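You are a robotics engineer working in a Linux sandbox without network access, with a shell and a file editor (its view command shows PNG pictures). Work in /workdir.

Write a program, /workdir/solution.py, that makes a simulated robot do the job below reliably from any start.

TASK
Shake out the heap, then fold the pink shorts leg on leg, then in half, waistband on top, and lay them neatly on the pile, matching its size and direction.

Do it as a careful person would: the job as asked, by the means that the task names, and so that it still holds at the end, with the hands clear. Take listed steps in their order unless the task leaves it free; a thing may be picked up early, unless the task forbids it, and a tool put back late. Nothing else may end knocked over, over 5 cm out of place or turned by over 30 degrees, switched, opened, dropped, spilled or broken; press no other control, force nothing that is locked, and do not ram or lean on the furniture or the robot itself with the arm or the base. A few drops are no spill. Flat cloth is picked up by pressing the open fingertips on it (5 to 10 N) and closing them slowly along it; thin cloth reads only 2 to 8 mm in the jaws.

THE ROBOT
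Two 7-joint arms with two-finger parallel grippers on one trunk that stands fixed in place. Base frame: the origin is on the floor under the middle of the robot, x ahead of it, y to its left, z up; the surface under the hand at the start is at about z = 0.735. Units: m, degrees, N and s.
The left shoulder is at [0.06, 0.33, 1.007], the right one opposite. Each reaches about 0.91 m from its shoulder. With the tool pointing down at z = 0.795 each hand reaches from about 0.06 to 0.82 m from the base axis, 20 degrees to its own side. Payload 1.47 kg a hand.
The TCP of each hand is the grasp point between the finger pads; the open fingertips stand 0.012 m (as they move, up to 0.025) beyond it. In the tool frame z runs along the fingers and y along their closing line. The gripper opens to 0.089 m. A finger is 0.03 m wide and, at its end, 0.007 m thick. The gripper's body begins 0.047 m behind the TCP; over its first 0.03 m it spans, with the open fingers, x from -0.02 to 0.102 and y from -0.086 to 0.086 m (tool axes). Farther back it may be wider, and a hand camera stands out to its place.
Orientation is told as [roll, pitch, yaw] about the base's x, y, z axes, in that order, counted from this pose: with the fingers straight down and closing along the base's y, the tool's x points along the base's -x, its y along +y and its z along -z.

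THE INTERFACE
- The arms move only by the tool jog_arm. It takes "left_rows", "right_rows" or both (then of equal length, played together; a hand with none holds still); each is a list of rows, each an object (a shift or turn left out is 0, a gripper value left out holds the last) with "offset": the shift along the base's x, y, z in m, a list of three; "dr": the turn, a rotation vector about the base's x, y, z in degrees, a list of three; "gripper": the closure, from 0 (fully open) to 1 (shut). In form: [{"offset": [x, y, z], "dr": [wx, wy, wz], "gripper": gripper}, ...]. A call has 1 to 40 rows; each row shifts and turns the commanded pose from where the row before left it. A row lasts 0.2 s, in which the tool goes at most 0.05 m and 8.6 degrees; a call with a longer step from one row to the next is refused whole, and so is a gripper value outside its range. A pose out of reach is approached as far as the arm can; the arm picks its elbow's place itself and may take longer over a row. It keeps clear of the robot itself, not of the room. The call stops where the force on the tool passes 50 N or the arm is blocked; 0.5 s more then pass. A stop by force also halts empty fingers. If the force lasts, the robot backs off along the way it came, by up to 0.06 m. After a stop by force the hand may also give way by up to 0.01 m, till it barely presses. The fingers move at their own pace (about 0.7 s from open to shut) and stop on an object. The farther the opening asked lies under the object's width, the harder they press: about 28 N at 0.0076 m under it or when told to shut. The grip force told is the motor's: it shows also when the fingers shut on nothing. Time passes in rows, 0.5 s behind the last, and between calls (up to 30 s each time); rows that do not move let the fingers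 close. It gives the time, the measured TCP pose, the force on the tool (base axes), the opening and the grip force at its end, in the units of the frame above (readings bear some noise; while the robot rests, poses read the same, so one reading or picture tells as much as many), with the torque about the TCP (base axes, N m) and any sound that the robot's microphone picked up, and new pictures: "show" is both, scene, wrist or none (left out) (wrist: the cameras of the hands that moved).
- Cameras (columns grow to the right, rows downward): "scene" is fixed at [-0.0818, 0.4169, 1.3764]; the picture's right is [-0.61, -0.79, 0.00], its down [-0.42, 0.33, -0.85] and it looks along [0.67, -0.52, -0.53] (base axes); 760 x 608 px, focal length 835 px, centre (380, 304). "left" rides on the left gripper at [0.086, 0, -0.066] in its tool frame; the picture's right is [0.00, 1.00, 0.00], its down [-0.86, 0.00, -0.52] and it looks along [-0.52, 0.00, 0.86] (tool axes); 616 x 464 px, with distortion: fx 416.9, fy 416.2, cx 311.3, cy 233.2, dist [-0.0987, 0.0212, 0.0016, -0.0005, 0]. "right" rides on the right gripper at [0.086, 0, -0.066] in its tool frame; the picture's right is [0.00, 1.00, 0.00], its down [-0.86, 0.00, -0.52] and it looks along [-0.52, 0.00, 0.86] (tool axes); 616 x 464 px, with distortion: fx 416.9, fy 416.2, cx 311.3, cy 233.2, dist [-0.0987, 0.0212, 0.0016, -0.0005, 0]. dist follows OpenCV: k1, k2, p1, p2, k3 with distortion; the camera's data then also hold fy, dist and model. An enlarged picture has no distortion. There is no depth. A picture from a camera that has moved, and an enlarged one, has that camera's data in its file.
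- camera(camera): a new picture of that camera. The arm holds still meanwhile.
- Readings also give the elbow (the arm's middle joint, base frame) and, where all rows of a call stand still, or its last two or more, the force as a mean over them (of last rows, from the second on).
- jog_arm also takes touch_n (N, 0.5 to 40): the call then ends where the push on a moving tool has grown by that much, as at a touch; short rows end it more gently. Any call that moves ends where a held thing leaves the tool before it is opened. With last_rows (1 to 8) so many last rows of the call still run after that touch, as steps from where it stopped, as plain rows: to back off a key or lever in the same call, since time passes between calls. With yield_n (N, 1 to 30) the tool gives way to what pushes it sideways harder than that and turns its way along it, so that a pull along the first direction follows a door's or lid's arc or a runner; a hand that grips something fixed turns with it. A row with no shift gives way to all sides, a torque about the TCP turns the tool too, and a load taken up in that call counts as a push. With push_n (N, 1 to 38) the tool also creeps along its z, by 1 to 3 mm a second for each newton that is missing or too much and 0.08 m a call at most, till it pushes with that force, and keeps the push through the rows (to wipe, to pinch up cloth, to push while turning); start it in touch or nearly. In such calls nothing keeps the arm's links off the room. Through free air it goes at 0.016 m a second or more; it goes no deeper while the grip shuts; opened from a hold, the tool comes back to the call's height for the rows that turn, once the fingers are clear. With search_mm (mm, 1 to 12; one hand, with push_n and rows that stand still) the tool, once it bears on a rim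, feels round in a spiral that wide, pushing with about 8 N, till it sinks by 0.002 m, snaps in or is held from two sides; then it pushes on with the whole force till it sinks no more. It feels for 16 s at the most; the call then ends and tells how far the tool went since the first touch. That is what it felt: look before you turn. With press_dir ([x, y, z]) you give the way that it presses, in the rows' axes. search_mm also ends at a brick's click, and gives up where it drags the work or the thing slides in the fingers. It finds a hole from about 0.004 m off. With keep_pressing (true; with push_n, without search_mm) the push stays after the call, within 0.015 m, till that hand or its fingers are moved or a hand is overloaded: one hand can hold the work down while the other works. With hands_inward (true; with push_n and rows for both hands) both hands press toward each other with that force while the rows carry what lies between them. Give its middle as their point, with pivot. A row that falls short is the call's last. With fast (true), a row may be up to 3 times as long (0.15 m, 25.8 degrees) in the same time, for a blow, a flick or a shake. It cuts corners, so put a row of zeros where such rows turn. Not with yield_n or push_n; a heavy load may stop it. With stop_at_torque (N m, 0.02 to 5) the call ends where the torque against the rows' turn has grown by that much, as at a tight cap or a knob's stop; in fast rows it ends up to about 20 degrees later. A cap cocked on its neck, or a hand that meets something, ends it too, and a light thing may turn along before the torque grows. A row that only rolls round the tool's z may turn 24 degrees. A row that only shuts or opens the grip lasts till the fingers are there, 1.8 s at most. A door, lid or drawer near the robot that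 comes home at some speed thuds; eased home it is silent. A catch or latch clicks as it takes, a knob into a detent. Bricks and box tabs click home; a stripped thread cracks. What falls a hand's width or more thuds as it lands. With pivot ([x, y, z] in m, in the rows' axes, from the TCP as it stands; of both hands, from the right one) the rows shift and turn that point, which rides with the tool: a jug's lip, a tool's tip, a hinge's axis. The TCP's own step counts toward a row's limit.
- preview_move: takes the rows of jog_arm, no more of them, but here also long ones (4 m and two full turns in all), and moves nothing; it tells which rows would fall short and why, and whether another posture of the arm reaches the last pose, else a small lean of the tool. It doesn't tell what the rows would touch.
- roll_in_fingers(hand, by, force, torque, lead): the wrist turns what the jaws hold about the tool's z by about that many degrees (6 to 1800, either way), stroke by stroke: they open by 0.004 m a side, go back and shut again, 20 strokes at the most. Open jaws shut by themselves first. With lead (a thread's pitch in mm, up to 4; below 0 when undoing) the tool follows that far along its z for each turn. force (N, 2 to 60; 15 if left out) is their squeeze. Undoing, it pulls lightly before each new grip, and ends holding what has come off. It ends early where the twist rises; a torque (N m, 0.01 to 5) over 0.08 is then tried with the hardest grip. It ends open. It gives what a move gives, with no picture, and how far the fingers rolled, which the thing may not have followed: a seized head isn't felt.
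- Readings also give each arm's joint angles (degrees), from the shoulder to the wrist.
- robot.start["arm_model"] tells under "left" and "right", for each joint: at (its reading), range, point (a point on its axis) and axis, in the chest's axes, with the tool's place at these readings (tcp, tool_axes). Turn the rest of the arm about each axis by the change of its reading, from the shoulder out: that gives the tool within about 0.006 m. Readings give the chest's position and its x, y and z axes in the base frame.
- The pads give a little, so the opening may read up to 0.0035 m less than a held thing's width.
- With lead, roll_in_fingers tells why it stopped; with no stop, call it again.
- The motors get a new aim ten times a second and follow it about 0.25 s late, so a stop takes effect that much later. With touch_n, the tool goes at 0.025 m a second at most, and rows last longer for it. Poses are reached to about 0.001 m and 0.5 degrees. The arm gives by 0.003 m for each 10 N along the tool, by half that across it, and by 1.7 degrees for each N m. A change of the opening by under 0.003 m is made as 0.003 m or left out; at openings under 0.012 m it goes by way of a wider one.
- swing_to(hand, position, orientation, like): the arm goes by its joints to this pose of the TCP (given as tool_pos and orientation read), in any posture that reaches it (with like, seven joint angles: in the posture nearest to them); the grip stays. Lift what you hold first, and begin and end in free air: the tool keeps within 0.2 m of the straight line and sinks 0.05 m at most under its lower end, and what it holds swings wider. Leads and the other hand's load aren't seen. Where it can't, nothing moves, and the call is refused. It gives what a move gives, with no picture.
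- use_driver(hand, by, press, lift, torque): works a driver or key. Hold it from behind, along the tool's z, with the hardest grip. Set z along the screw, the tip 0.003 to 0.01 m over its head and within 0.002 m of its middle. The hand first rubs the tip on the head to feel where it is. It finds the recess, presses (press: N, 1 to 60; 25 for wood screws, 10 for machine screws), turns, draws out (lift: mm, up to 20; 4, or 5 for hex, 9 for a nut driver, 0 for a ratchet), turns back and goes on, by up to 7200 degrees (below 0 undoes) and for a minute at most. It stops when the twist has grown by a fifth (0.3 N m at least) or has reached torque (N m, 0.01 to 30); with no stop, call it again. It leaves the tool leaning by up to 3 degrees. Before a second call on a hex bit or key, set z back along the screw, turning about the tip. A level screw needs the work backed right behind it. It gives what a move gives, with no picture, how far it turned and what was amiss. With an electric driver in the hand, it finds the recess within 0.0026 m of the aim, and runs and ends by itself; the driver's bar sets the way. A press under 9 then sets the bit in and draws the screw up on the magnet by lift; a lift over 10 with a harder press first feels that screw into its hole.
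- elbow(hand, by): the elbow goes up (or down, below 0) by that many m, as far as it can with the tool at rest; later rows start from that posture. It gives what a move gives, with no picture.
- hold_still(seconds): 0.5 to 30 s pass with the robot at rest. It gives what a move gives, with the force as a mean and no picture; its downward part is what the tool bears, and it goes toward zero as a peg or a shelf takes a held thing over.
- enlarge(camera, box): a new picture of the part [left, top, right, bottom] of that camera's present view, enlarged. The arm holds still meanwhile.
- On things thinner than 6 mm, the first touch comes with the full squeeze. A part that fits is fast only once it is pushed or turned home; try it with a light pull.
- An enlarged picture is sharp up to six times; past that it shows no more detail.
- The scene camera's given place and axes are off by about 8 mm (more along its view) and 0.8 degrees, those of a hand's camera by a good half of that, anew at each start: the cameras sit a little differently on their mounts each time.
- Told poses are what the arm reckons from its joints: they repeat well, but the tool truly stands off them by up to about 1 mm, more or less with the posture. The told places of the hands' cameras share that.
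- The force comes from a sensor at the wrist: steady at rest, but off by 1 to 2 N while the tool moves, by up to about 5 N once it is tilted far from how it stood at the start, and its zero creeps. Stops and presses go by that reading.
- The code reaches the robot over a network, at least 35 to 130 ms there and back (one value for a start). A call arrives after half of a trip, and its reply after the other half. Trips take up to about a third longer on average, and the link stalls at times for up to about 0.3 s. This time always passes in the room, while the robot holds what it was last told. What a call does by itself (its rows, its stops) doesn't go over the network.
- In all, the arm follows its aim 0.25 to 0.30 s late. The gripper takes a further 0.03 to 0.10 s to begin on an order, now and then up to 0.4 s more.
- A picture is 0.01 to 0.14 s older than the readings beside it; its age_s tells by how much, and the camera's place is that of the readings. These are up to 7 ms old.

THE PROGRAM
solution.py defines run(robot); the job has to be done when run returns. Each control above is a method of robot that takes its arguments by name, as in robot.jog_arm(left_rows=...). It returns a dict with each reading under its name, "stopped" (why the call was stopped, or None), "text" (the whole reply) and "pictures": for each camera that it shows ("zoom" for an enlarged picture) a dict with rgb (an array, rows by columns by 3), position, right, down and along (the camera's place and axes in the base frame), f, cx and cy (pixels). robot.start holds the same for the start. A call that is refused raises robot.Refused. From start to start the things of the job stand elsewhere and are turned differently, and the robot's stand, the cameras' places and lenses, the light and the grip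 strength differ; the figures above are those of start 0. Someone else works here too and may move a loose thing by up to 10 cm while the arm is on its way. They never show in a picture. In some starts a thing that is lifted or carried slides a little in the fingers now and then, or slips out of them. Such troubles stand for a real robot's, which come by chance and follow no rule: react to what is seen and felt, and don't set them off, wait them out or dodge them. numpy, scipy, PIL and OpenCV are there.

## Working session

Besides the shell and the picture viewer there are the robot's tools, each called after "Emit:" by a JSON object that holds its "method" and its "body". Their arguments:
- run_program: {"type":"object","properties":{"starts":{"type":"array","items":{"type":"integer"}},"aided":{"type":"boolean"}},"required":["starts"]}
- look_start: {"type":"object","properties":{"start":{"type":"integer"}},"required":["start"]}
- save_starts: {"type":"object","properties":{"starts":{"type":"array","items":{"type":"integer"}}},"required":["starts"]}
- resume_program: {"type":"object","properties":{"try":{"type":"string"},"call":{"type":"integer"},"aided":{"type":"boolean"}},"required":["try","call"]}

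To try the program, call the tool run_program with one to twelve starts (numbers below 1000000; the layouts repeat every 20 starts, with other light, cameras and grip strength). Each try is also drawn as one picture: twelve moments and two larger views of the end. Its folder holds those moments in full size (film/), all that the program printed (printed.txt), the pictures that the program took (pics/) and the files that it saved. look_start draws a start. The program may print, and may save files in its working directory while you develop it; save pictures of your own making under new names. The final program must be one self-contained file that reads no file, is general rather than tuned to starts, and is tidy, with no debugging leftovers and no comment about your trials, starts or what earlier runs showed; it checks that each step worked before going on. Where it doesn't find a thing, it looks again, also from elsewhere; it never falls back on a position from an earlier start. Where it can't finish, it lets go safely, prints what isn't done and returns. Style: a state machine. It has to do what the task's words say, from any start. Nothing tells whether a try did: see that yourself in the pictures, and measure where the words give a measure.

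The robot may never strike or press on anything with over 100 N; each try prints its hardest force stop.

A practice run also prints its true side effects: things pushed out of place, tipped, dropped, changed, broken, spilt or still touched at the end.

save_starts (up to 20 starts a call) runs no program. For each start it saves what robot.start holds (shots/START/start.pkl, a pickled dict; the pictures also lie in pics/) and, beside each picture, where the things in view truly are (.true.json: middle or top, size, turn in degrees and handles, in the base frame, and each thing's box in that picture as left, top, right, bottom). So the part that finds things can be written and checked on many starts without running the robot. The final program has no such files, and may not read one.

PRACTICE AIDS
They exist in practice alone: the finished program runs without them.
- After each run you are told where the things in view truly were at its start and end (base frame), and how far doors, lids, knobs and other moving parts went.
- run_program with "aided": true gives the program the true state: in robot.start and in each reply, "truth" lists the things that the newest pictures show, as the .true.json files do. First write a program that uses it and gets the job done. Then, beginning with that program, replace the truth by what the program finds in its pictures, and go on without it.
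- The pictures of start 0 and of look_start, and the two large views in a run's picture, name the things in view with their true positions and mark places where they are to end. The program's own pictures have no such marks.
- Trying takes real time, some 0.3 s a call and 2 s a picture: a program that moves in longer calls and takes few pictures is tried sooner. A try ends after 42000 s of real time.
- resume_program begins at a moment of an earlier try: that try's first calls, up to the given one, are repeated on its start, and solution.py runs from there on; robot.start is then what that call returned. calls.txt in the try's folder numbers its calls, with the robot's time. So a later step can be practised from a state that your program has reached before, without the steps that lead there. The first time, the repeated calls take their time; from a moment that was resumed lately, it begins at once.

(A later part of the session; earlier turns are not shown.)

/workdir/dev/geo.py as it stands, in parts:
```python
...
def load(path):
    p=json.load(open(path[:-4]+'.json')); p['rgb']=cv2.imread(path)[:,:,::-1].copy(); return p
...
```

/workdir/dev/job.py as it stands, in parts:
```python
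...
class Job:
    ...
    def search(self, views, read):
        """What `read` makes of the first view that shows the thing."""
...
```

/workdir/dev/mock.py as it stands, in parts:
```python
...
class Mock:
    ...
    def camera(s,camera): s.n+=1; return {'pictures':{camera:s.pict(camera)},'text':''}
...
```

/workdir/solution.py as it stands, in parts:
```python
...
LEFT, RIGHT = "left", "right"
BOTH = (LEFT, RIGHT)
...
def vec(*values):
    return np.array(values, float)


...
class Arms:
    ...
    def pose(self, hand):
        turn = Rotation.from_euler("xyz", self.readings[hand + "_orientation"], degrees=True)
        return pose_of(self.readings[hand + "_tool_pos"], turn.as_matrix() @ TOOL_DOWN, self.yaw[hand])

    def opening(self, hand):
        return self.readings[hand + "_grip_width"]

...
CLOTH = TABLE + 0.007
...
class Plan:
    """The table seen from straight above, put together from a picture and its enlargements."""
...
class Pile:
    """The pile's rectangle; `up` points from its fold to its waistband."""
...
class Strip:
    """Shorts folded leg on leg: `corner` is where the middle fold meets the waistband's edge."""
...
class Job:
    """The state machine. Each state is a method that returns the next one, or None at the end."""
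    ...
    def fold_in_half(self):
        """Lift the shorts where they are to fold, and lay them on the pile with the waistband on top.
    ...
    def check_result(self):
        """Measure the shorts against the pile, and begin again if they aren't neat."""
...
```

```bash
cd /workdir; cp solution.py old/final_024.py; cp dev/job.py old/job_024.py; cp dev/sight.py old/sight_024.py; python3 dev/t_u.py result 5 runs/024_start*; cp /tmp/a.jpg /tmp/res.jpg; python3 dev/t_u.py strip 7 runs/024_start* >/dev/null; cp /tmp/a.jpg /tmp/strip.jpg; python3 /tmp/cr.py | tail -14
```

```text
024:324 140 strip skew -1.1 len,w,dw [487, 324, 14] area,crease [124, 0] e [195, 20] []
024:324 162   RESULT size [288, 331] pile [279, 310] over far,left [6, -4] near,right [3, 25] area,crease,flap [79, 2, 10] ["their edges aren't over the pile's"]
024:324 285 strip skew -1.9 len,w,dw [483, 316, 5] area,crease [122, 0] e [192, 17] []
024:324 306   RESULT size [285, 325] pile [279, 310] over far,left [0, -4] near,right [6, 19] area,crease,flap [78, 1, 9] ["their edges aren't over the pile's"]
024:324 489 strip skew -0.8 len,w,dw [488, 318, 6] area,crease [123, 0] e [190, 16] []
024:324 510   RESULT size [278, 319] pile [279, 311] over far,left [-6, -8] near,right [5, 16] area,crease,flap [75, 2, 9] ["their edges aren't over the pile's"]
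024:324 624 strip skew 1.4 len,w,dw [486, 315, 3] area,crease [124, 0] e [189, 12] []
024:324 645   RESULT size [283, 319] pile [280, 312] over far,left [1, -10] near,right [2, 17] area,crease,flap [77, 2, 9] ["their edges aren't over the pile's"]
024:325 144 strip skew 4.6 len,w,dw [472, 304, 1] area,crease [113, 1] e [188, 27] []
024:325 166   RESULT size [285, 305] pile [273, 303] over far,left [-6, -6] near,right [18, 7] area,crease,flap [73, 3, 11] ["their edges aren't over the pile's"]
024:325 283 strip skew 4.9 len,w,dw [469, 318, 14] area,crease [114, 0] e [191, 26] []
024:325 305   RESULT size [280, 309] pile [273, 304] over far,left [-1, -1] near,right [9, 5] area,crease,flap [73, 3, 13] []
024:326 143 strip skew 0.0 len,w,dw [470, 326, 22] area,crease [115, 2] e [184, 23] []
024:326 166   RESULT size [270, 314] pile [273, 304] over far,left [-13, 8] near,right [9, 1] area,crease,flap [71, 3, 11] []
024:327 142 strip skew 5.3 len,w,dw [461, 303, 2] area,crease [111, 0] e [178, 19] []
024:327 165   RESULT size [280, 310] pile [269, 301] over far,left [9, 3] near,right [2, 6] area,crease,flap [72, 3, 11] []
024:328 176 strip skew 3.0 len,w,dw [473, 311, 6] area,crease [115, 0] e [188, 19] []
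024:328 199   RESULT size [302, 342] pile [272, 305] over far,left [37, 52] near,right [-7, -15] area,crease,flap [80, 2, 9] ["their edges aren't over the pile's", "their size isn't the pile's"]
024:328 317 strip skew 3.8 len,w,dw [464, 305, 1] area,crease [115, 0] e [189, 20] []
024:328 339   RESULT size [279, 317] pile [272, 305] over far,left [1, -3] near,right [6, 15] area,crease,flap [75, 2, 13] []
024:329 141 strip skew 4.7 len,w,dw [471, 317, 14] area,crease [114, 1] e [197, 25] []
024:329 164   RESULT size [273, 321] pile [274, 303] over far,left [-2, 13] near,right [1, 4] area,crease,flap [73, 3, 8] []
024:330 196 strip skew -0.9 len,w,dw [468, 314, 14] area,crease [112, 1] e [186, 22] []
024:330 219   RESULT size [271, 311] pile [269, 300] over far,left [3, 14] near,right [-1, -2] area,crease,flap [72, 2, 11] []
024:331 137 strip skew 2.6 len,w,dw [462, 304, 2] area,crease [104, 4] e [187, 20] ["leg doesn't lie on leg", "they aren't smooth"]
024:331 259 strip skew -0.5 len,w,dw [459, 311, 9] area,crease [112, 0] e [187, 21] []
024:331 281   RESULT size [268, 311] pile [271, 302] over far,left [-3, 9] near,right [0, 0] area,crease,flap [72, 2, 11] []
024:332 136 strip skew 3.6 len,w,dw [468, 306, 6] area,crease [112, 2] e [184, 22] []
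024:332 159   RESULT size [282, 296] pile [272, 300] over far,left [6, 2] near,right [5, -6] area,crease,flap [71, 2, 8] []
024:332 318 strip skew 1.9 len,w,dw [474, 311, 10] area,crease [114, 0] e [180, 18] []
024:332 339   RESULT size [271, 316] pile [271, 300] over far,left [-3, 8] near,right [3, 7] area,crease,flap [70, 2, 11] []
024:333 234 strip skew 0.7 len,w,dw [466, 315, 11] area,crease [113, 0] e [188, 23] []
024:333 256   RESULT size [263, 307] pile [272, 304] over far,left [-5, 1] near,right [-4, 2] area,crease,flap [70, 2, 11] []
024:334 136 strip skew 0.5 len,w,dw [472, 302, -3] area,crease [119, 2] e [194, 8] ["their width isn't the pile's", "they aren't smooth"]
024:334 278 strip skew -0.5 len,w,dw [475, 301, -4] area,crease [111, 3] e [187, 6] ["their width isn't the pile's", "they aren't smooth"]
024:334 413 strip skew 3.9 len,w,dw [471, 320, 14] area,crease [114, 3] e [190, 23] ["they aren't smooth"]
024:334 640 strip skew -1.2 len,w,dw [478, 315, 10] area,crease [120, 0] e [193, 17] []
024:334 661   RESULT size [277, 324] pile [273, 305] over far,left [0, 10] near,right [5, 9] area,crease,flap [76, 2, 9] []
024:335 170 strip skew 3.7 len,w,dw [470, 326, 22] area,crease [116, 0] e [185, 23] []
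024:335 193   RESULT size [279, 310] pile [272, 304] over far,left [-3, 6] near,right [9, 0] area,crease,flap [73, 2, 11] []
023 19 sc 0.9/1.0 rc 2.3/0.6 ln 468.5/5.1 dw 9.1/7.0 rdd 10.8/8.8 rdw 5.6/6.4 oN 5.8/7.7 oF 5.0/4.2 oL -2.2/3.0 oR 7.8/6.7 skew 2.6/2.1 hd 5.1/8.1 area 115.3/2.8 pd 273.2/2.7
    rdd [ 7.81 -0.96 -0.53] res 5.7
    oN [ 3.81 -0.74 -0.3 ] res 6.2
    oF [ 4.   -0.23 -0.23] res 3.7
    rdw [ 6.47 -0.22  0.43] res 5.7
    oL [-2.5   0.02 -0.1 ] res 2.9
    oR [ 8.98 -0.24  0.54] res 5.6
024 17 sc 0.4/0.5 rc 2.3/0.5 ln 472.5/8.7 dw 9.7/6.3 rdd 3.7/5.7 rdw 9.7/6.3 oN 4.6/4.9 oF -0.8/5.1 oL 2.4/7.2 oR 7.3/8.1 skew 1.7/2.5 hd 2.8/9.6 area 116.2/4.4 pd 273.6/3.4
    rdd [ 2.81  0.03 -0.36] res 5.3
    oN [ 4.29  0.06 -0.05] res 4.8
    oF [-1.48 -0.03 -0.31] res 4.7
    rdw [9.53 0.27 0.21] res 5.7
    oL [ 4.86 -0.42  0.61] res 4.8
    oR [ 4.67  0.7  -0.4 ] res 4.7
```

View /tmp/res.jpg

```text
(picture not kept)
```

View /tmp/strip.jpg

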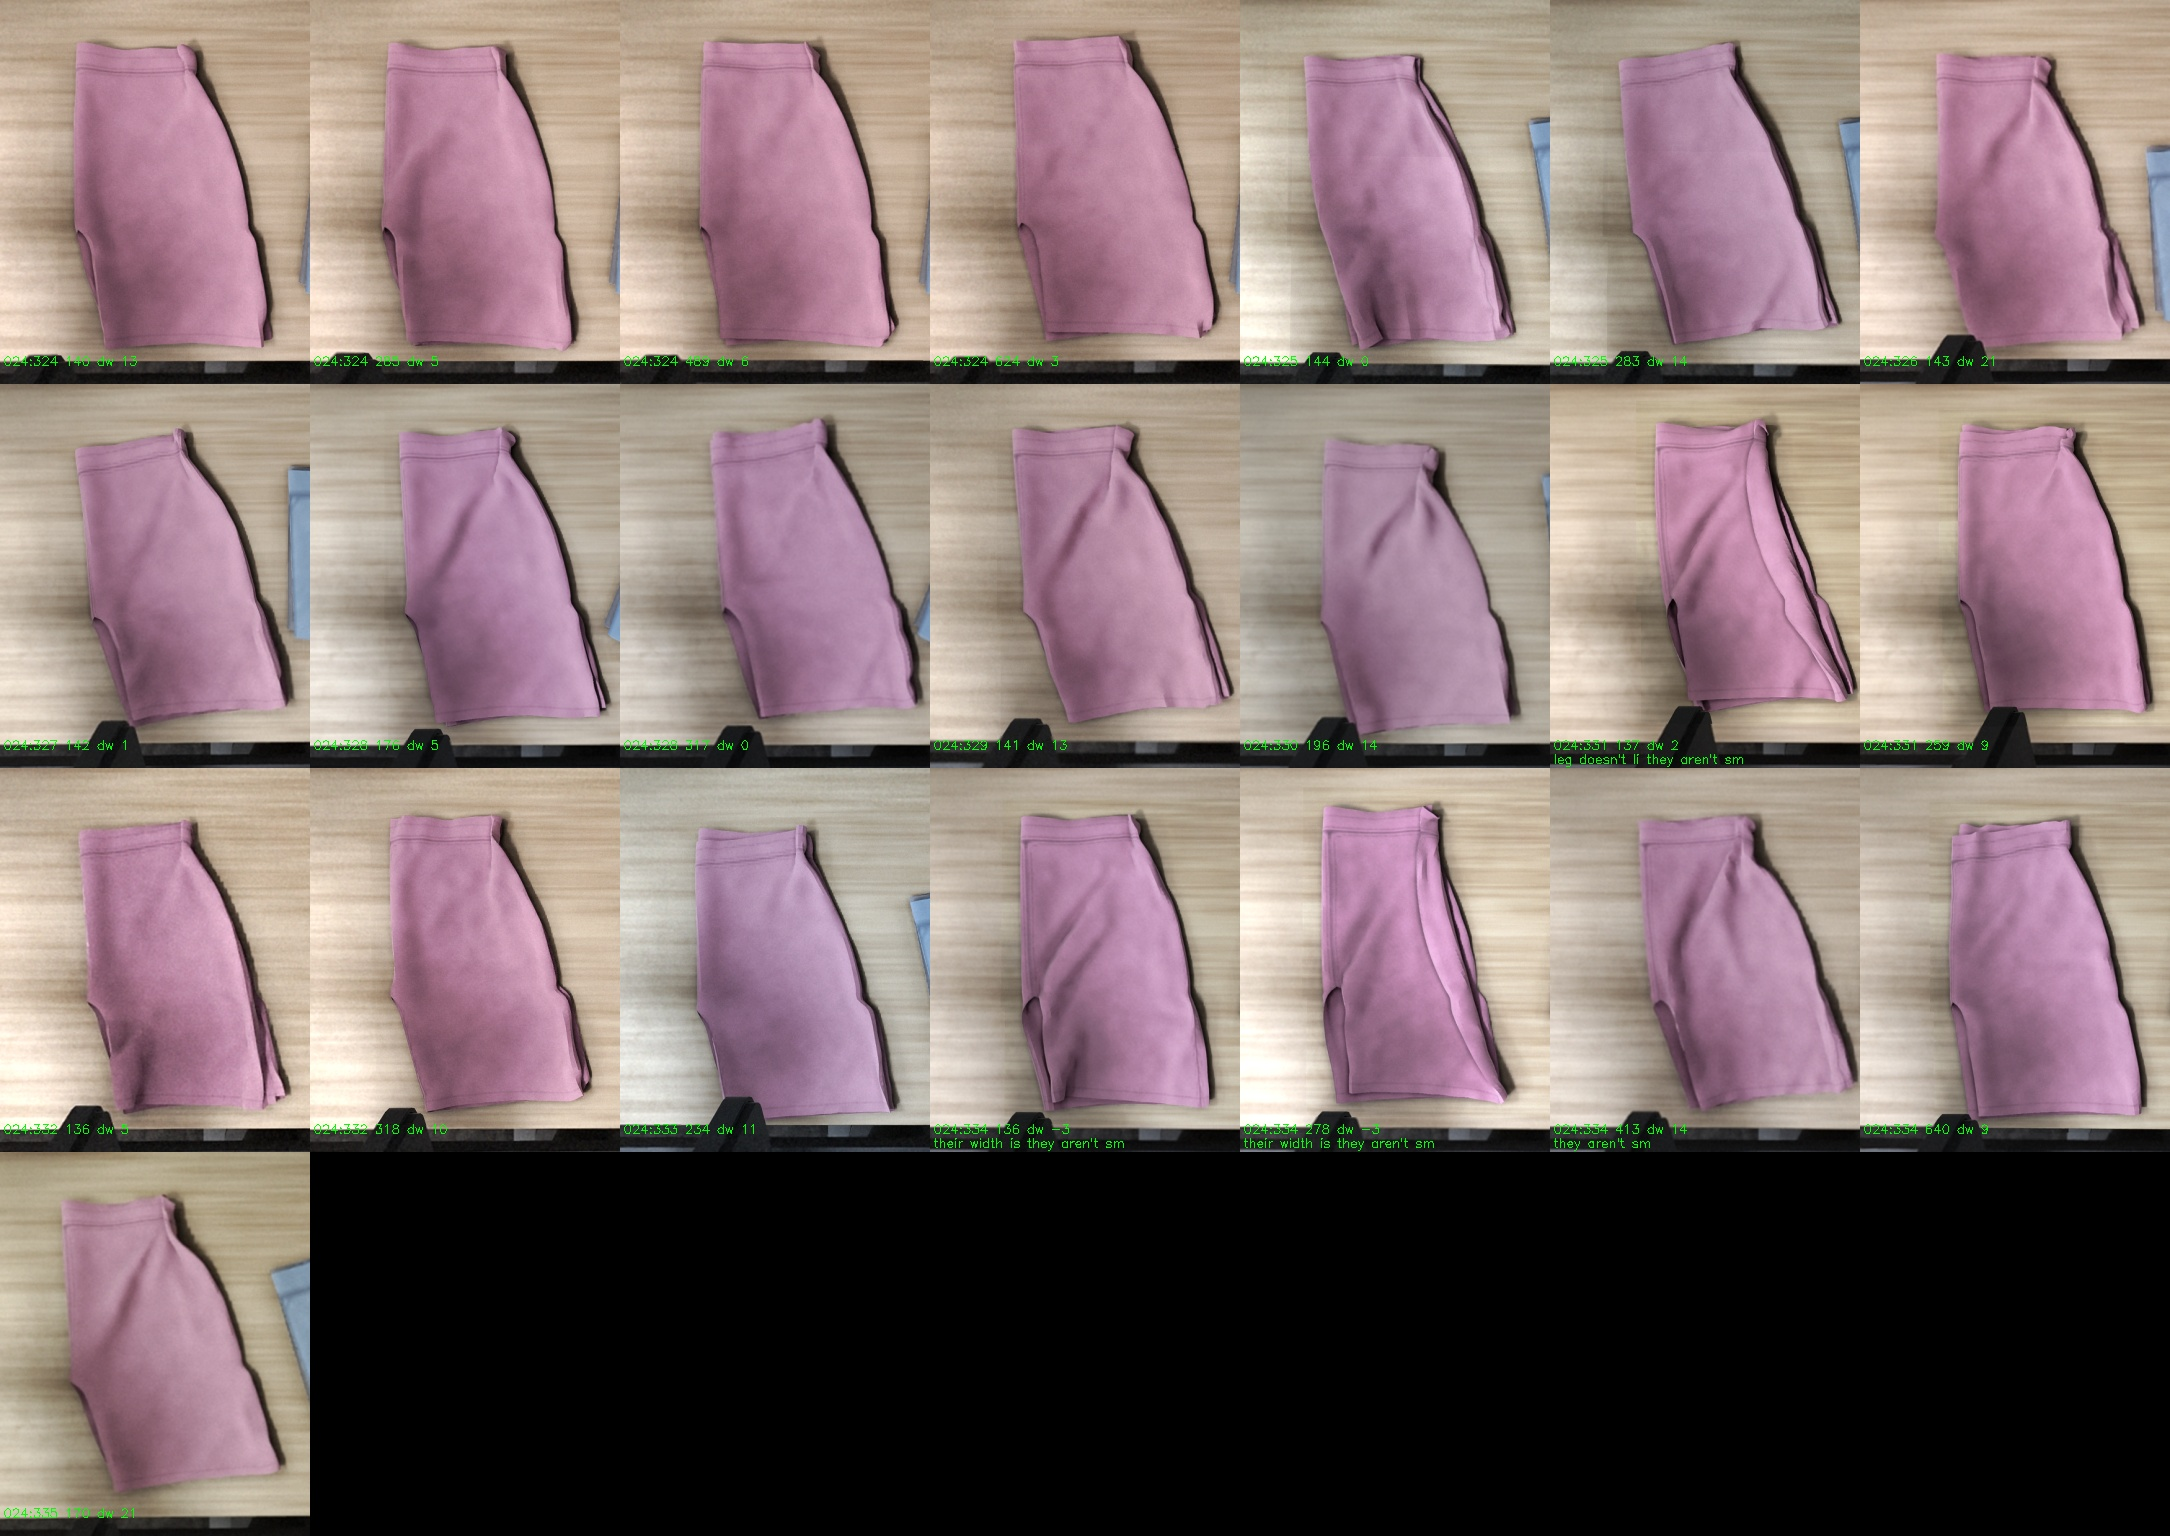

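```bash
cd /workdir
grep -n "" runs/024_start328/calls.txt | sed -n 148,180p | cut -d: -f2 | tr '\n' ';'; echo; grep -n "" runs/023_start322/calls.txt | sed -n 118,146p | cut -d: -f2 | tr '\n' ';'; echo; grep -h -A8 "fold_in_half" runs/022_start52/log.txt | cut -c1-260 | head -30
python3 - <<'E'
import pickle,numpy as np
R=[r for r in pickle.load(open('/tmp/cr.pkl','rb')) if abs(r['oL'])<30]
D={k:np.array([r[k] for r in R]) for k in R[0] if k not in('tag',)}
runs=sorted(set(D['run'])); base=np.array([D['run']==x for x in runs],float).T
mid=(D['oL']-D['oR'])/2; mida=(D['oF']-D['oN'])/2
for nm,y in (('across',mid),('along',mida)):
  for fs in ((),('ln',),('pd',),('ln','pd'),('ln','dw'),('pd','dw'),('ln','pd','dw'),('ln','hd'),('ln','skew')):
    X=np.c_[base,np.array([D[f]-D[f].mean() for f in fs]).reshape(len(fs),len(R)).T]; w=np.linalg.lstsq(X,y,rcond=None)[0]
    print(nm,fs,w.round(2),'res %.1f'%np.std(y-X@w))
print(np.corrcoef(D['ln'],D['pd'])[0,1])
st={}
for r,m,a in zip(R,mid,mida): st.setdefault(r['tag'].split()[0],[]).append((round(m),round(a)))
print({k:v for k,v in st.items() if len(v)>1})
E
```

```text
148 201.2 s preview_move;149 203.2 s jog_arm;150 203.4 s enlarge;151 203.4 s enlarge;152 203.8 s preview_move;153 207.3 s jog_arm;154 216.1 s jog_arm;155 216.2 s preview_move;156 218.6 s jog_arm;157 218.6 s preview_move;158 222.0 s jog_arm;159 222.1 s preview_move;160 224.9 s jog_arm;161 224.9 s preview_move;162 227.3 s jog_arm;163 229.0 s jog_arm;164 229.0 s preview_move;165 230.8 s jog_arm;166 230.9 s preview_move;167 233.1 s jog_arm;168 233.1 s preview_move;169 235.3 s jog_arm;170 235.4 s enlarge;171 235.4 s enlarge;172 236.1 s preview_move;173 238.5 s jog_arm;174 238.6 s preview_move;175 242.3 s jog_arm;176 248.9 s jog_arm;177 249.0 s preview_move;178 251.8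 s jog_arm;179 251.8 s preview_move;180 255.8 s jog_arm;
118 162.1 s jog_arm;119 163.9 s swing_to;120 164.0 s preview_move;121 166.0 s jog_arm;122 166.3 s enlarge;123 166.4 s enlarge;124 166.7 s preview_move;125 170.4 s jog_arm;126 180.2 s jog_arm;127 180.4 s preview_move;128 182.8 s jog_arm;129 182.9 s preview_move;130 186.5 s jog_arm;131 186.6 s preview_move;132 189.5 s jog_arm;133 189.6 s preview_move;134 191.9 s jog_arm;135 193.2 s jog_arm;136 193.3 s preview_move;137 195.9 s jog_arm;138 196.0 s preview_move;139 198.2 s jog_arm;140 198.4 s preview_move;141 199.9 s jog_arm;142 200.1 s enlarge;143 200.2 s enlarge;144 200.7 s preview_move;145 202.2 s jog_arm;146 202.3 s preview_move;
>> fold_in_half
#119 fold_in_half.pinch  t=169.5 real=2385 
    l [0.4443, 0.2114, 0.7668] [274, 0, 0] w 0.0596 F [-0.3, 0.2, 0.6] q [19, 10, -1, 143, 0, 26, 110] e [0.16, 0.3, 1.29]
    r [0.4588, 0.0036, 0.7667] [-86, 0, 0] w 0.06 F [-0.2, 0.5, 0.2] q [21, 28, 18, 116, -14, 37, -43] e [0.22, -0.25, 1.24]
    truth [[0.276, -0.072, 0.737], [0.269, -0.066, 0.758], [0.725, 0.081, 0.752], [0.713, 0.086, 0.742]] [0.702, 0.254, 0.751] 0.47 0.768 {}
#120 fold_in_half.pinch  t=174.8 real=2555 
    l [0.4453, 0.2114, 0.768] [274, 0, 0] w 0.0088 F [-0.1, 0.8, 7.1] q [19, 10, -2, 143, 0, 26, 110] e [0.16, 0.3, 1.29]
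    r [0.4599, 0.0057, 0.7666] [-86, 0, 1] w 0.008 F [-0.1, 0.0, 8.2] q [21, 28, 18, 116, -14, 36, -44] e [0.22, -0.25, 1.24]
    truth [[0.286, -0.065, 0.742], [0.294, -0.046, 0.77], [0.704, 0.082, 0.756], [0.696, 0.09, 0.743]] [0.678, 0.251, 0.76] 0.42 0.774 {}
#122 fold_in_half.carry  t=177.6 real=2641 
    l [0.4426, 0.2121, 1.0667] [266, 10, 1] w 0.0072 F [0.1, -0.3, -1.3] q [17, -22, 1, 125, -3, 68, 105] e [-0.0, 0.35, 1.3]
    r [0.4572, 0.0036, 1.0653] [-86, 9, 0] w 0.0076 F [-0.3, 0.7, -1.1] q [19, 1, 24, 101, -7, 70, -48] e [0.11, -0.29, 1.3]
    truth [[0.485, -0.036, 0.85], [0.438, -0.044, 0.871], [0.529, 0.066, 0.804], [0.48, 0.087, 0.785]] [0.52, 0.233, 0.803] 0.1 1.066 {}
#124 fold_in_half.carry  t=181.8 real=2746 
    l [0.5959, -0.1675, 1.0549] [266, 42, 5] w 0.0072 F [0.4, -0.4, -0.7] q [42, 36, 16, 64, -51, 65, 156] e [0.21, 0.17, 1.21]
    r [0.6175, -0.3715, 1.055] [-84, 42, 4] w 0.0072 F [-0.5, -0.1, -0.7] q [11, -9, -15, 130, 16, 17, -115] e [0.07, -0.34, 1.3]
    truth [[0.65, -0.413, 0.844], [0.604, -0.418, 0.866], [0.683, -0.31, 0.796], [0.627, -0.285, 0.781]] [0.669, -0.142, 0.797] 0.09 1.057 {}
#126 fold_in_half.carry  t=185.7 real=2833 
    l [0.366, -0.1943, 0.8398] [266, 5, 1] w 0.0072 F [0.6, 0.3, -0.5] q [39, 35, 27, 93, -25, 55, 162] e [0.21, 0.18, 1.22]
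    r [0.3895, -0.3986, 0.8408] [-84, 5, 0] w 0.0068 F [0.2, 0.3, -0.2] q [-1, -16, -12, 158, -3, 33, -106] e [0.03, -0.34, 1.3]
    truth [[0.562, -0.423, 0.776], [0.491, -0.434, 0.768], [0.63, -0.313, 0.767], [0.617, -0.287, 0.746]] [0.604, -0.139, 0.78] 0.29 0.841 {}
#128 fold_in_half.carry  t=188.2 real=2892 
    l [0.3383, -0.1969, 0.8128] [266, 0, -1] w 0.0076 F [2.4, 0.8, 4.0] q [38, 37, 29, 95, -22, 52, 161] e [0.21, 0.18, 1.21]
    r [0.3602, -0.4013, 0.8105] [-84, 0, 0] w 0.0068 F [0.9, 0.2, 1.8] q [-2, -13, -12, 161, -4, 32, -106] e [0.04, -0.34, 1.3]
    truth [[0.55, -0.42, 0.782], [0.491, -0.434, 0.768], [0.606, -0.314, 0.782], [0.603, -0.286, 0.764]] [0.577, -0.14, 0.789] 0.29 0.811 {}
#129 release.set_opening  t=191.1 real=2941 
    l [0.3392, -0.1963, 0.8132] [266, 0, 0] w 0.0404 F [-0.3, -0.1, 0.3] q [38, 37, 29, 95, -21, 52, 161] e [0.21, 0.18, 1.21]
    r [0.3598, -0.402, 0.8093] [-84, 0, 0] w 0.04 F [-0.5, 0.0, 0.0] q [-2, -13, -12, 161, -4, 32, -106] e [0.04, -0.34, 1.3]
    truth [[0.55, -0.421, 0.781], [0.491, -0.434, 0.768], [0.607, -0.314, 0.78], [0.603, -0.286, 0.764]] [0.577, -0.139, 0.787] 0.31 0.805 {}
    pile [0.457, -0.309, 0.759] -82.0
across () [-2.47 -4.36  1.02 -5.01 -2.49] res 5.2
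across ('ln',) [-1.75 -3.72  0.18 -5.88 -1.69 -0.41] res 4.5
across ('pd',) [-2.91 -5.08  0.03 -4.41 -1.46 -1.15] res 4.2
across ('ln', 'pd') [-2.38 -4.52 -0.2  -5.07 -1.26 -0.24 -0.86] res 4.0
across ('ln', 'dw') [-1.67 -3.7  -0.15 -5.76 -1.6  -0.41  0.06] res 4.5
across ('pd', 'dw') [-2.83 -5.06 -0.31 -4.28 -1.36 -1.16  0.06] res 4.2
across ('ln', 'pd', 'dw') [-2.29 -4.5  -0.56 -4.93 -1.15 -0.24 -0.86  0.07] res 4.0
across ('ln', 'hd') [-1.74 -3.63  0.09 -5.92 -1.65 -0.4   0.05] res 4.5
across ('ln', 'skew') [-1.57 -3.8   0.18 -5.82 -1.76 -0.42 -0.17] res 4.5
along () [ 0.65 -0.55 -3.4  -0.4  -2.7 ] res 4.4
along ('ln',) [ 0.83 -0.39 -3.6  -0.61 -2.5  -0.1 ] res 4.3
along ('pd',) [ 0.58 -0.66 -3.56 -0.3  -2.53 -0.18] res 4.4
along ('ln', 'pd') [ 0.77 -0.47 -3.64 -0.53 -2.46 -0.08 -0.08] res 4.3
along ('ln', 'dw') [ 0.82 -0.39 -3.57 -0.62 -2.51 -0.1  -0.01] res 4.3
along ('pd', 'dw') [ 0.57 -0.66 -3.53 -0.32 -2.54 -0.18 -0.01] res 4.4
along ('ln', 'pd', 'dw') [ 0.76 -0.47 -3.61 -0.54 -2.47 -0.08 -0.08 -0.01] res 4.3
along ('ln', 'hd') [ 0.81 -0.53 -3.45 -0.55 -2.57 -0.12 -0.09] res 4.3
along ('ln', 'skew') [ 0.63 -0.3  -3.59 -0.67 -2.43 -0.09  0.18] res 4.3
0.46865227603801707
{'022:58': [(7, -2), (0, -2), (-5, -2)], '022:61': [(9, -17), (9, -7)], '021:301': [(-2, -11), (-9, 3)], '021:303': [(10, 5), (2, 3)], '021:306': [(-12, -7), (-10, -3)], '023:312': [(-9, 2), (2, -4)], '023:317': [(-2, 2), (-2, -3)], '023:318': [(-10, -11), (-11, 2), (-8, -7)], '023:320': [(0, -1), (0, -6), (-8, 0)], '023:321': [(-9, 5), (-10, 3)], '024:324': [(-14, 2), (-12, -3), (-12, -5), (-13, -1)], '024:325': [(-6, -12), (-3, -5)], '024:332': [(4, 0), (1, -3)]}
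```

```bash
cd /workdir; python3 - <<'E'
import glob,re
for d in sorted(glob.glob('runs/02[134]_start*')):
    C=[(int(l.split()[0]),float(l.split()[1]),l.split()[3]) for l in open(d+'/calls.txt') if re.match(r'\d+ ',l)]
    out=[]
    for i in range(len(C)-12):
        k=[c[2] for c in C[i:i+9]]
        if k[:6]==['enlarge','preview_move','jog_arm','jog_arm','preview_move','jog_arm'] and sum(c[2]=='enlarge' for c in C[i+15:i+24])>=2 and C[i+20][1]-C[i][1]<45 and C[i+3][1]-C[i+2][1]>3.3: out.append((C[i+3][0],round(C[i+3][1]-C[i+2][1],1)))
    print(d[5:],out)
E
python3 - <<'E'
import glob,re
for f in sorted(glob.glob('/workdir/runs/0[12][0-9]_start*/log.txt')):
    if int(f.split('/')[3][:3])<17: continue
    L=open(f).read().split('\n'); o=[]
    for i,l in enumerate(L):
        if re.match(r'#\d+ fold_in_half\.(pinch|carry)',l):
            w=[re.search(r' w (\S+)',x) for x in L[i+1:i+3]]
            if all(w):
                w=[float(x.group(1))*1000 for x in w]
                if max(w)<30: o.append(('P' if 'pinch' in l else '')+'%.1f/%.1f'%tuple(w))
    if o: print(f.split('/')[3],' '.join(o))
E
```

```text
021_start300 [(254, 4.9)]
021_start301 [(372, 4.7), (564, 9.5)]
021_start302 [(123, 4.6)]
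021_start303 [(126, 5.3), (291, 4.4)]
021_start304 [(233, 4.5)]
021_start305 [(148, 9.4)]
021_start306 [(123, 4.8), (288, 4.4)]
021_start307 [(154, 4.7)]
021_start308 [(123, 4.9)]
021_start309 [(129, 5.6)]
021_start310 [(145, 3.8), (313, 4.7)]
021_start311 [(125, 9.1)]
023_start312 [(358, 5.0), (573, 4.7)]
023_start313 [(123, 4.8)]
023_start314 [(125, 4.2)]
023_start315 [(320, 5.1)]
023_start316 [(120, 5.1)]
023_start317 [(120, 9.0), (414, 4.6)]
023_start318 [(319, 6.1), (446, 5.3)]
023_start319 [(123, 5.0)]
023_start320 [(122, 9.5), (277, 9.3), (480, 5.1)]
023_start321 [(264, 9.2), (391, 4.2)]
023_start322 [(126, 9.8), (393, 9.0)]
023_start323 [(123, 4.6)]
024_start324 [(123, 5.6), (255, 5.1), (448, 9.2), (578, 9.0)]
024_start325 [(126, 4.1), (253, 9.9)]
024_start326 [(126, 4.6)]
024_start327 [(126, 5.1)]
024_start328 [(154, 8.8), (284, 4.8)]
024_start329 [(123, 4.7)]
024_start330 [(172, 5.3)]
024_start331 [(229, 5.0)]
024_start332 [(120, 5.4), (286, 4.2)]
024_start333 [(208, 4.6)]
024_start334 [(593, 4.7)]
024_start335 [(151, 4.6)]
020_start37 P10.8/8.4 10.0/8.4 7.2/8.0 6.8/8.0 7.2/8.0
020_start38 P11.2/9.3 7.1/7.1 6.8/7.1 6.5/6.8 6.8/7.1
020_start39 P8.8/8.8 8.4/7.6 8.0/7.2 8.0/6.8 8.0/6.8
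020_start40 P8.0/7.6 6.8/7.2 6.8/6.8 6.8/6.8 6.8/7.2
020_start41 P7.1/7.7 6.8/7.1 6.8/7.1 6.5/6.8 6.8/6.8
020_start42 P11.6/7.7 10.4/7.1 7.1/6.8 6.8/6.5 7.1/6.5
020_start43 P6.8/7.2 6.1/6.8 6.1/6.8 4.9/6.5 4.9/6.8
020_start49 P7.6/7.3 7.6/6.7 7.6/6.4 7.3/5.9 7.6/6.4
020_start51 P8.3/7.1 7.7/6.8 7.1/6.8 7.1/6.8 7.1/6.8
022_start52 P8.8/8.0 7.2/7.6 7.2/7.2 7.2/6.8 7.6/6.8
022_start53 P7.2/9.6 7.2/7.7 7.2/7.2 6.7/6.7 7.2/7.2
022_start54 P11.3/7.6 8.7/4.8 8.5/4.8 8.5/4.8 8.7/5.3
022_start55 P7.6/8.4 6.5/7.9 6.5/5.6 6.0/5.3 6.5/5.3
022_start56 P7.2/9.2 7.2/8.5 6.8/8.1 6.8/7.5 6.8/8.1
022_start57 P7.4/8.2 7.0/7.4 6.6/7.0 6.6/7.0 6.6/7.4
022_start58 P11.2/8.5 7.6/7.2 7.2/6.8 7.2/6.8 7.6/7.2 P8.8/7.2 7.6/7.2 7.6/6.8 7.2/6.8 7.6/6.8 P10.1/7.9 6.5/7.6 6.5/7.2 5.9/6.8 5.9/6.8
022_start59 P7.5/8.3 7.3/7.3 6.8/6.8 6.8/6.8 6.8/7.3
022_start60 P8.8/7.2 6.7/6.7 6.7/6.4 6.7/6.1 6.7/6.4
022_start61 P8.3/7.7 7.7/7.1 7.7/6.8 7.1/6.8 7.7/6.8 P8.8/8.3 7.7/7.7 7.1/7.1 7.1/7.1 7.1/7.1
022_start63 P9.2/8.4 8.4/7.6 8.0/7.2 8.0/7.2 8.4/7.2
022_start66 P7.1/7.1 6.8/6.8 6.8/6.8 6.5/6.8 6.8/6.8
```

```bash
cd /workdir; ls runs/024_start328/pics | sed -n '/^17/p' | tr '\n' ' '; cat dev/geo.py | sed -n 1,25p; cat > /tmp/probe_tail.py <<'E'

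def run(robot):
    import json
    from PIL import Image
    def load(f):
        j=json.load(open(f[:-4]+'.json')); j={k:(np.array(v) if isinstance(v,list) and k!='dist' else v) for k,v in j.items()}; j['rgb']=np.array(Image.open(f).convert('RGB')); return j
    d='/workdir/runs/024_start328/pics/'
    ps=[load(d+n) for n in ('176_right.png','177_zoom.png','178_zoom.png')]
    job=Job(robot); job.pile=Pile(ps[0]); job.plan=Plan(ps,CLOTH+0.003); job.strip=Strip(job.plan,vec(1,0))
    job.arms.yaw={LEFT:266,RIGHT:-90}
    def say(tag):
        print(tag,[(np.round(job.arms.pose(h),3).tolist(),job.arms.opening(h)) for h in BOTH])
        robot.camera(camera='scene')
    job.pinch=lambda *a,**k:say('pinch')
    carry=job.carry
    def spy(*a,**k):
        carry(*a,**k); say('carry')
    job.carry=spy
    job.fold_in_half(); job.check_result(); print(job.faults)
E
cat old/final_024.py /tmp/probe_tail.py > solution.py; python3 -c "import solution"
```

```text
176_left.json 176_left.png 176_right.json 176_right.png 177_zoom.json 177_zoom.png 178_zoom.json 178_zoom.png import json, numpy as np, cv2
def load(path):
    p=json.load(open(path[:-4]+'.json')); p['rgb']=cv2.imread(path)[:,:,::-1].copy(); return p
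def K(p): return np.array([[p['f'],0,p['cx']],[0,p.get('fy',p['f']),p['cy']],[0,0,1.]])
def RC(p): return np.column_stack([p['right'],p['down'],p['along']])
def rays(p,uv):
    uv=np.array(uv,float).reshape(-1,1,2)
    n=cv2.undistortPoints(uv,K(p),np.array(p.get('dist',[0]*5),float)).reshape(-1,2)
    return np.c_[n,np.ones(len(n))]@RC(p).T
def hit(p,uv,axis,val):
    d=rays(p,uv); o=np.array(p['position']); return o+d*((val-o[axis])/d[:,axis])[:,None]
def proj(p,X):
    c=(np.array(X,float).reshape(-1,3)-p['position'])@RC(p)
    return cv2.projectPoints(c,np.zeros(3),np.zeros(3),K(p),np.array(p.get('dist',[0]*5),float))[0].reshape(-1,2)
```

Emit:
{"method": "resume_program", "body": {"try": "runs/024_start328", "call": 154}}

```text
start 328: the program ran to its end; ended at 235 s after 22 calls; force stops 0; side effects: none; picture: runs/025_start328/film.png
truly, at the start (base frame, m): pink pyjama shorts middle [0.509, 0.087, 0.769], its own corners (two of the hem, then the upper outer ends) [[0.465, 0.066, 0.736], [0.577, 0.055, 0.736], [0.587, 0.05, 0.761], [0.47, 0.049, 0.757]], the middle of its top edge [0.592, 0.088, 0.779], 18% lying open; folded shorts middle [0.446, -0.264, 0.759], turned -111.0 degrees; folded shorts middle [0.452, -0.25, 0.743], turned -113.0 degrees
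truly, at the end (base frame, m): pink pyjama shorts middle [0.49, -0.207, 0.778], its own corners (two of the hem, then the upper outer ends) [[0.468, -0.415, 0.763], [0.547, -0.174, 0.768], [0.629, -0.263, 0.774], [0.563, -0.341, 0.773]], the middle of its top edge [0.633, -0.18, 0.797], 34% lying open
pinch [([0.442, 0.209, 0.765, 272.699, -0.181, -0.409], 0.0076), ([0.452, 0.003, 0.764, -87.302, 0.585, 0.328], 0.012)]
carry [([0.44, 0.211, 1.065, 266.091, 9.665, 0.649], 0.0064), ([0.447, 0.002, 1.064, -87.692, 9.296, 0.274], 0.0115)]
carry [([0.631, -0.219, 1.058, 243.239, 39.214, -16.089], 0.006), ([0.552, -0.411, 1.056, -112.5, 38.895, -16.111], 0.0099)]
carry [([0.421, -0.131, 0.84, 243.896, 4.624, -2.154], 0.0048), ([0.34, -0.321, 0.84, -112.379, 0.777, -2.051], 0.0099)]
carry [([0.391, -0.12, 0.81, 243.3, 0.001, 0.224], 0.0053), ([0.314, -0.311, 0.812, -112.427, -6.166, -0.272], 0.0099)]
Beginning again: their edges aren't over the pile's; their size isn't the pile's
["they aren't folded and laid on the pile"]
```

```bash
cd /workdir; cp old/final_024.py solution.py; ls runs | tail -3
```

```text
024_start334
024_start335
025_start328
```

```bash
cd /workdir; cmp solution.py old/final_024.py && echo restored; ls runs/025_start328/pics | grep png; python3 - <<'E'
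import cv2,glob,numpy as np
fs=sorted(glob.glob('/workdir/runs/025_start328/pics/*_scene.png'))[-5:]+sorted(glob.glob('/workdir/runs/025_start328/pics/*_right.png'))[-1:]
ims=[cv2.resize(cv2.imread(f),(684,547)) for f in fs]
cv2.imwrite('/tmp/a.jpg',np.vstack([np.hstack(ims[:3]),np.hstack(ims[3:])]))
E
```

```text
restored
184_scene.png
187_scene.png
190_scene.png
193_scene.png
196_scene.png
203_left.png
203_right.png
204_zoom.png
205_zoom.png
```

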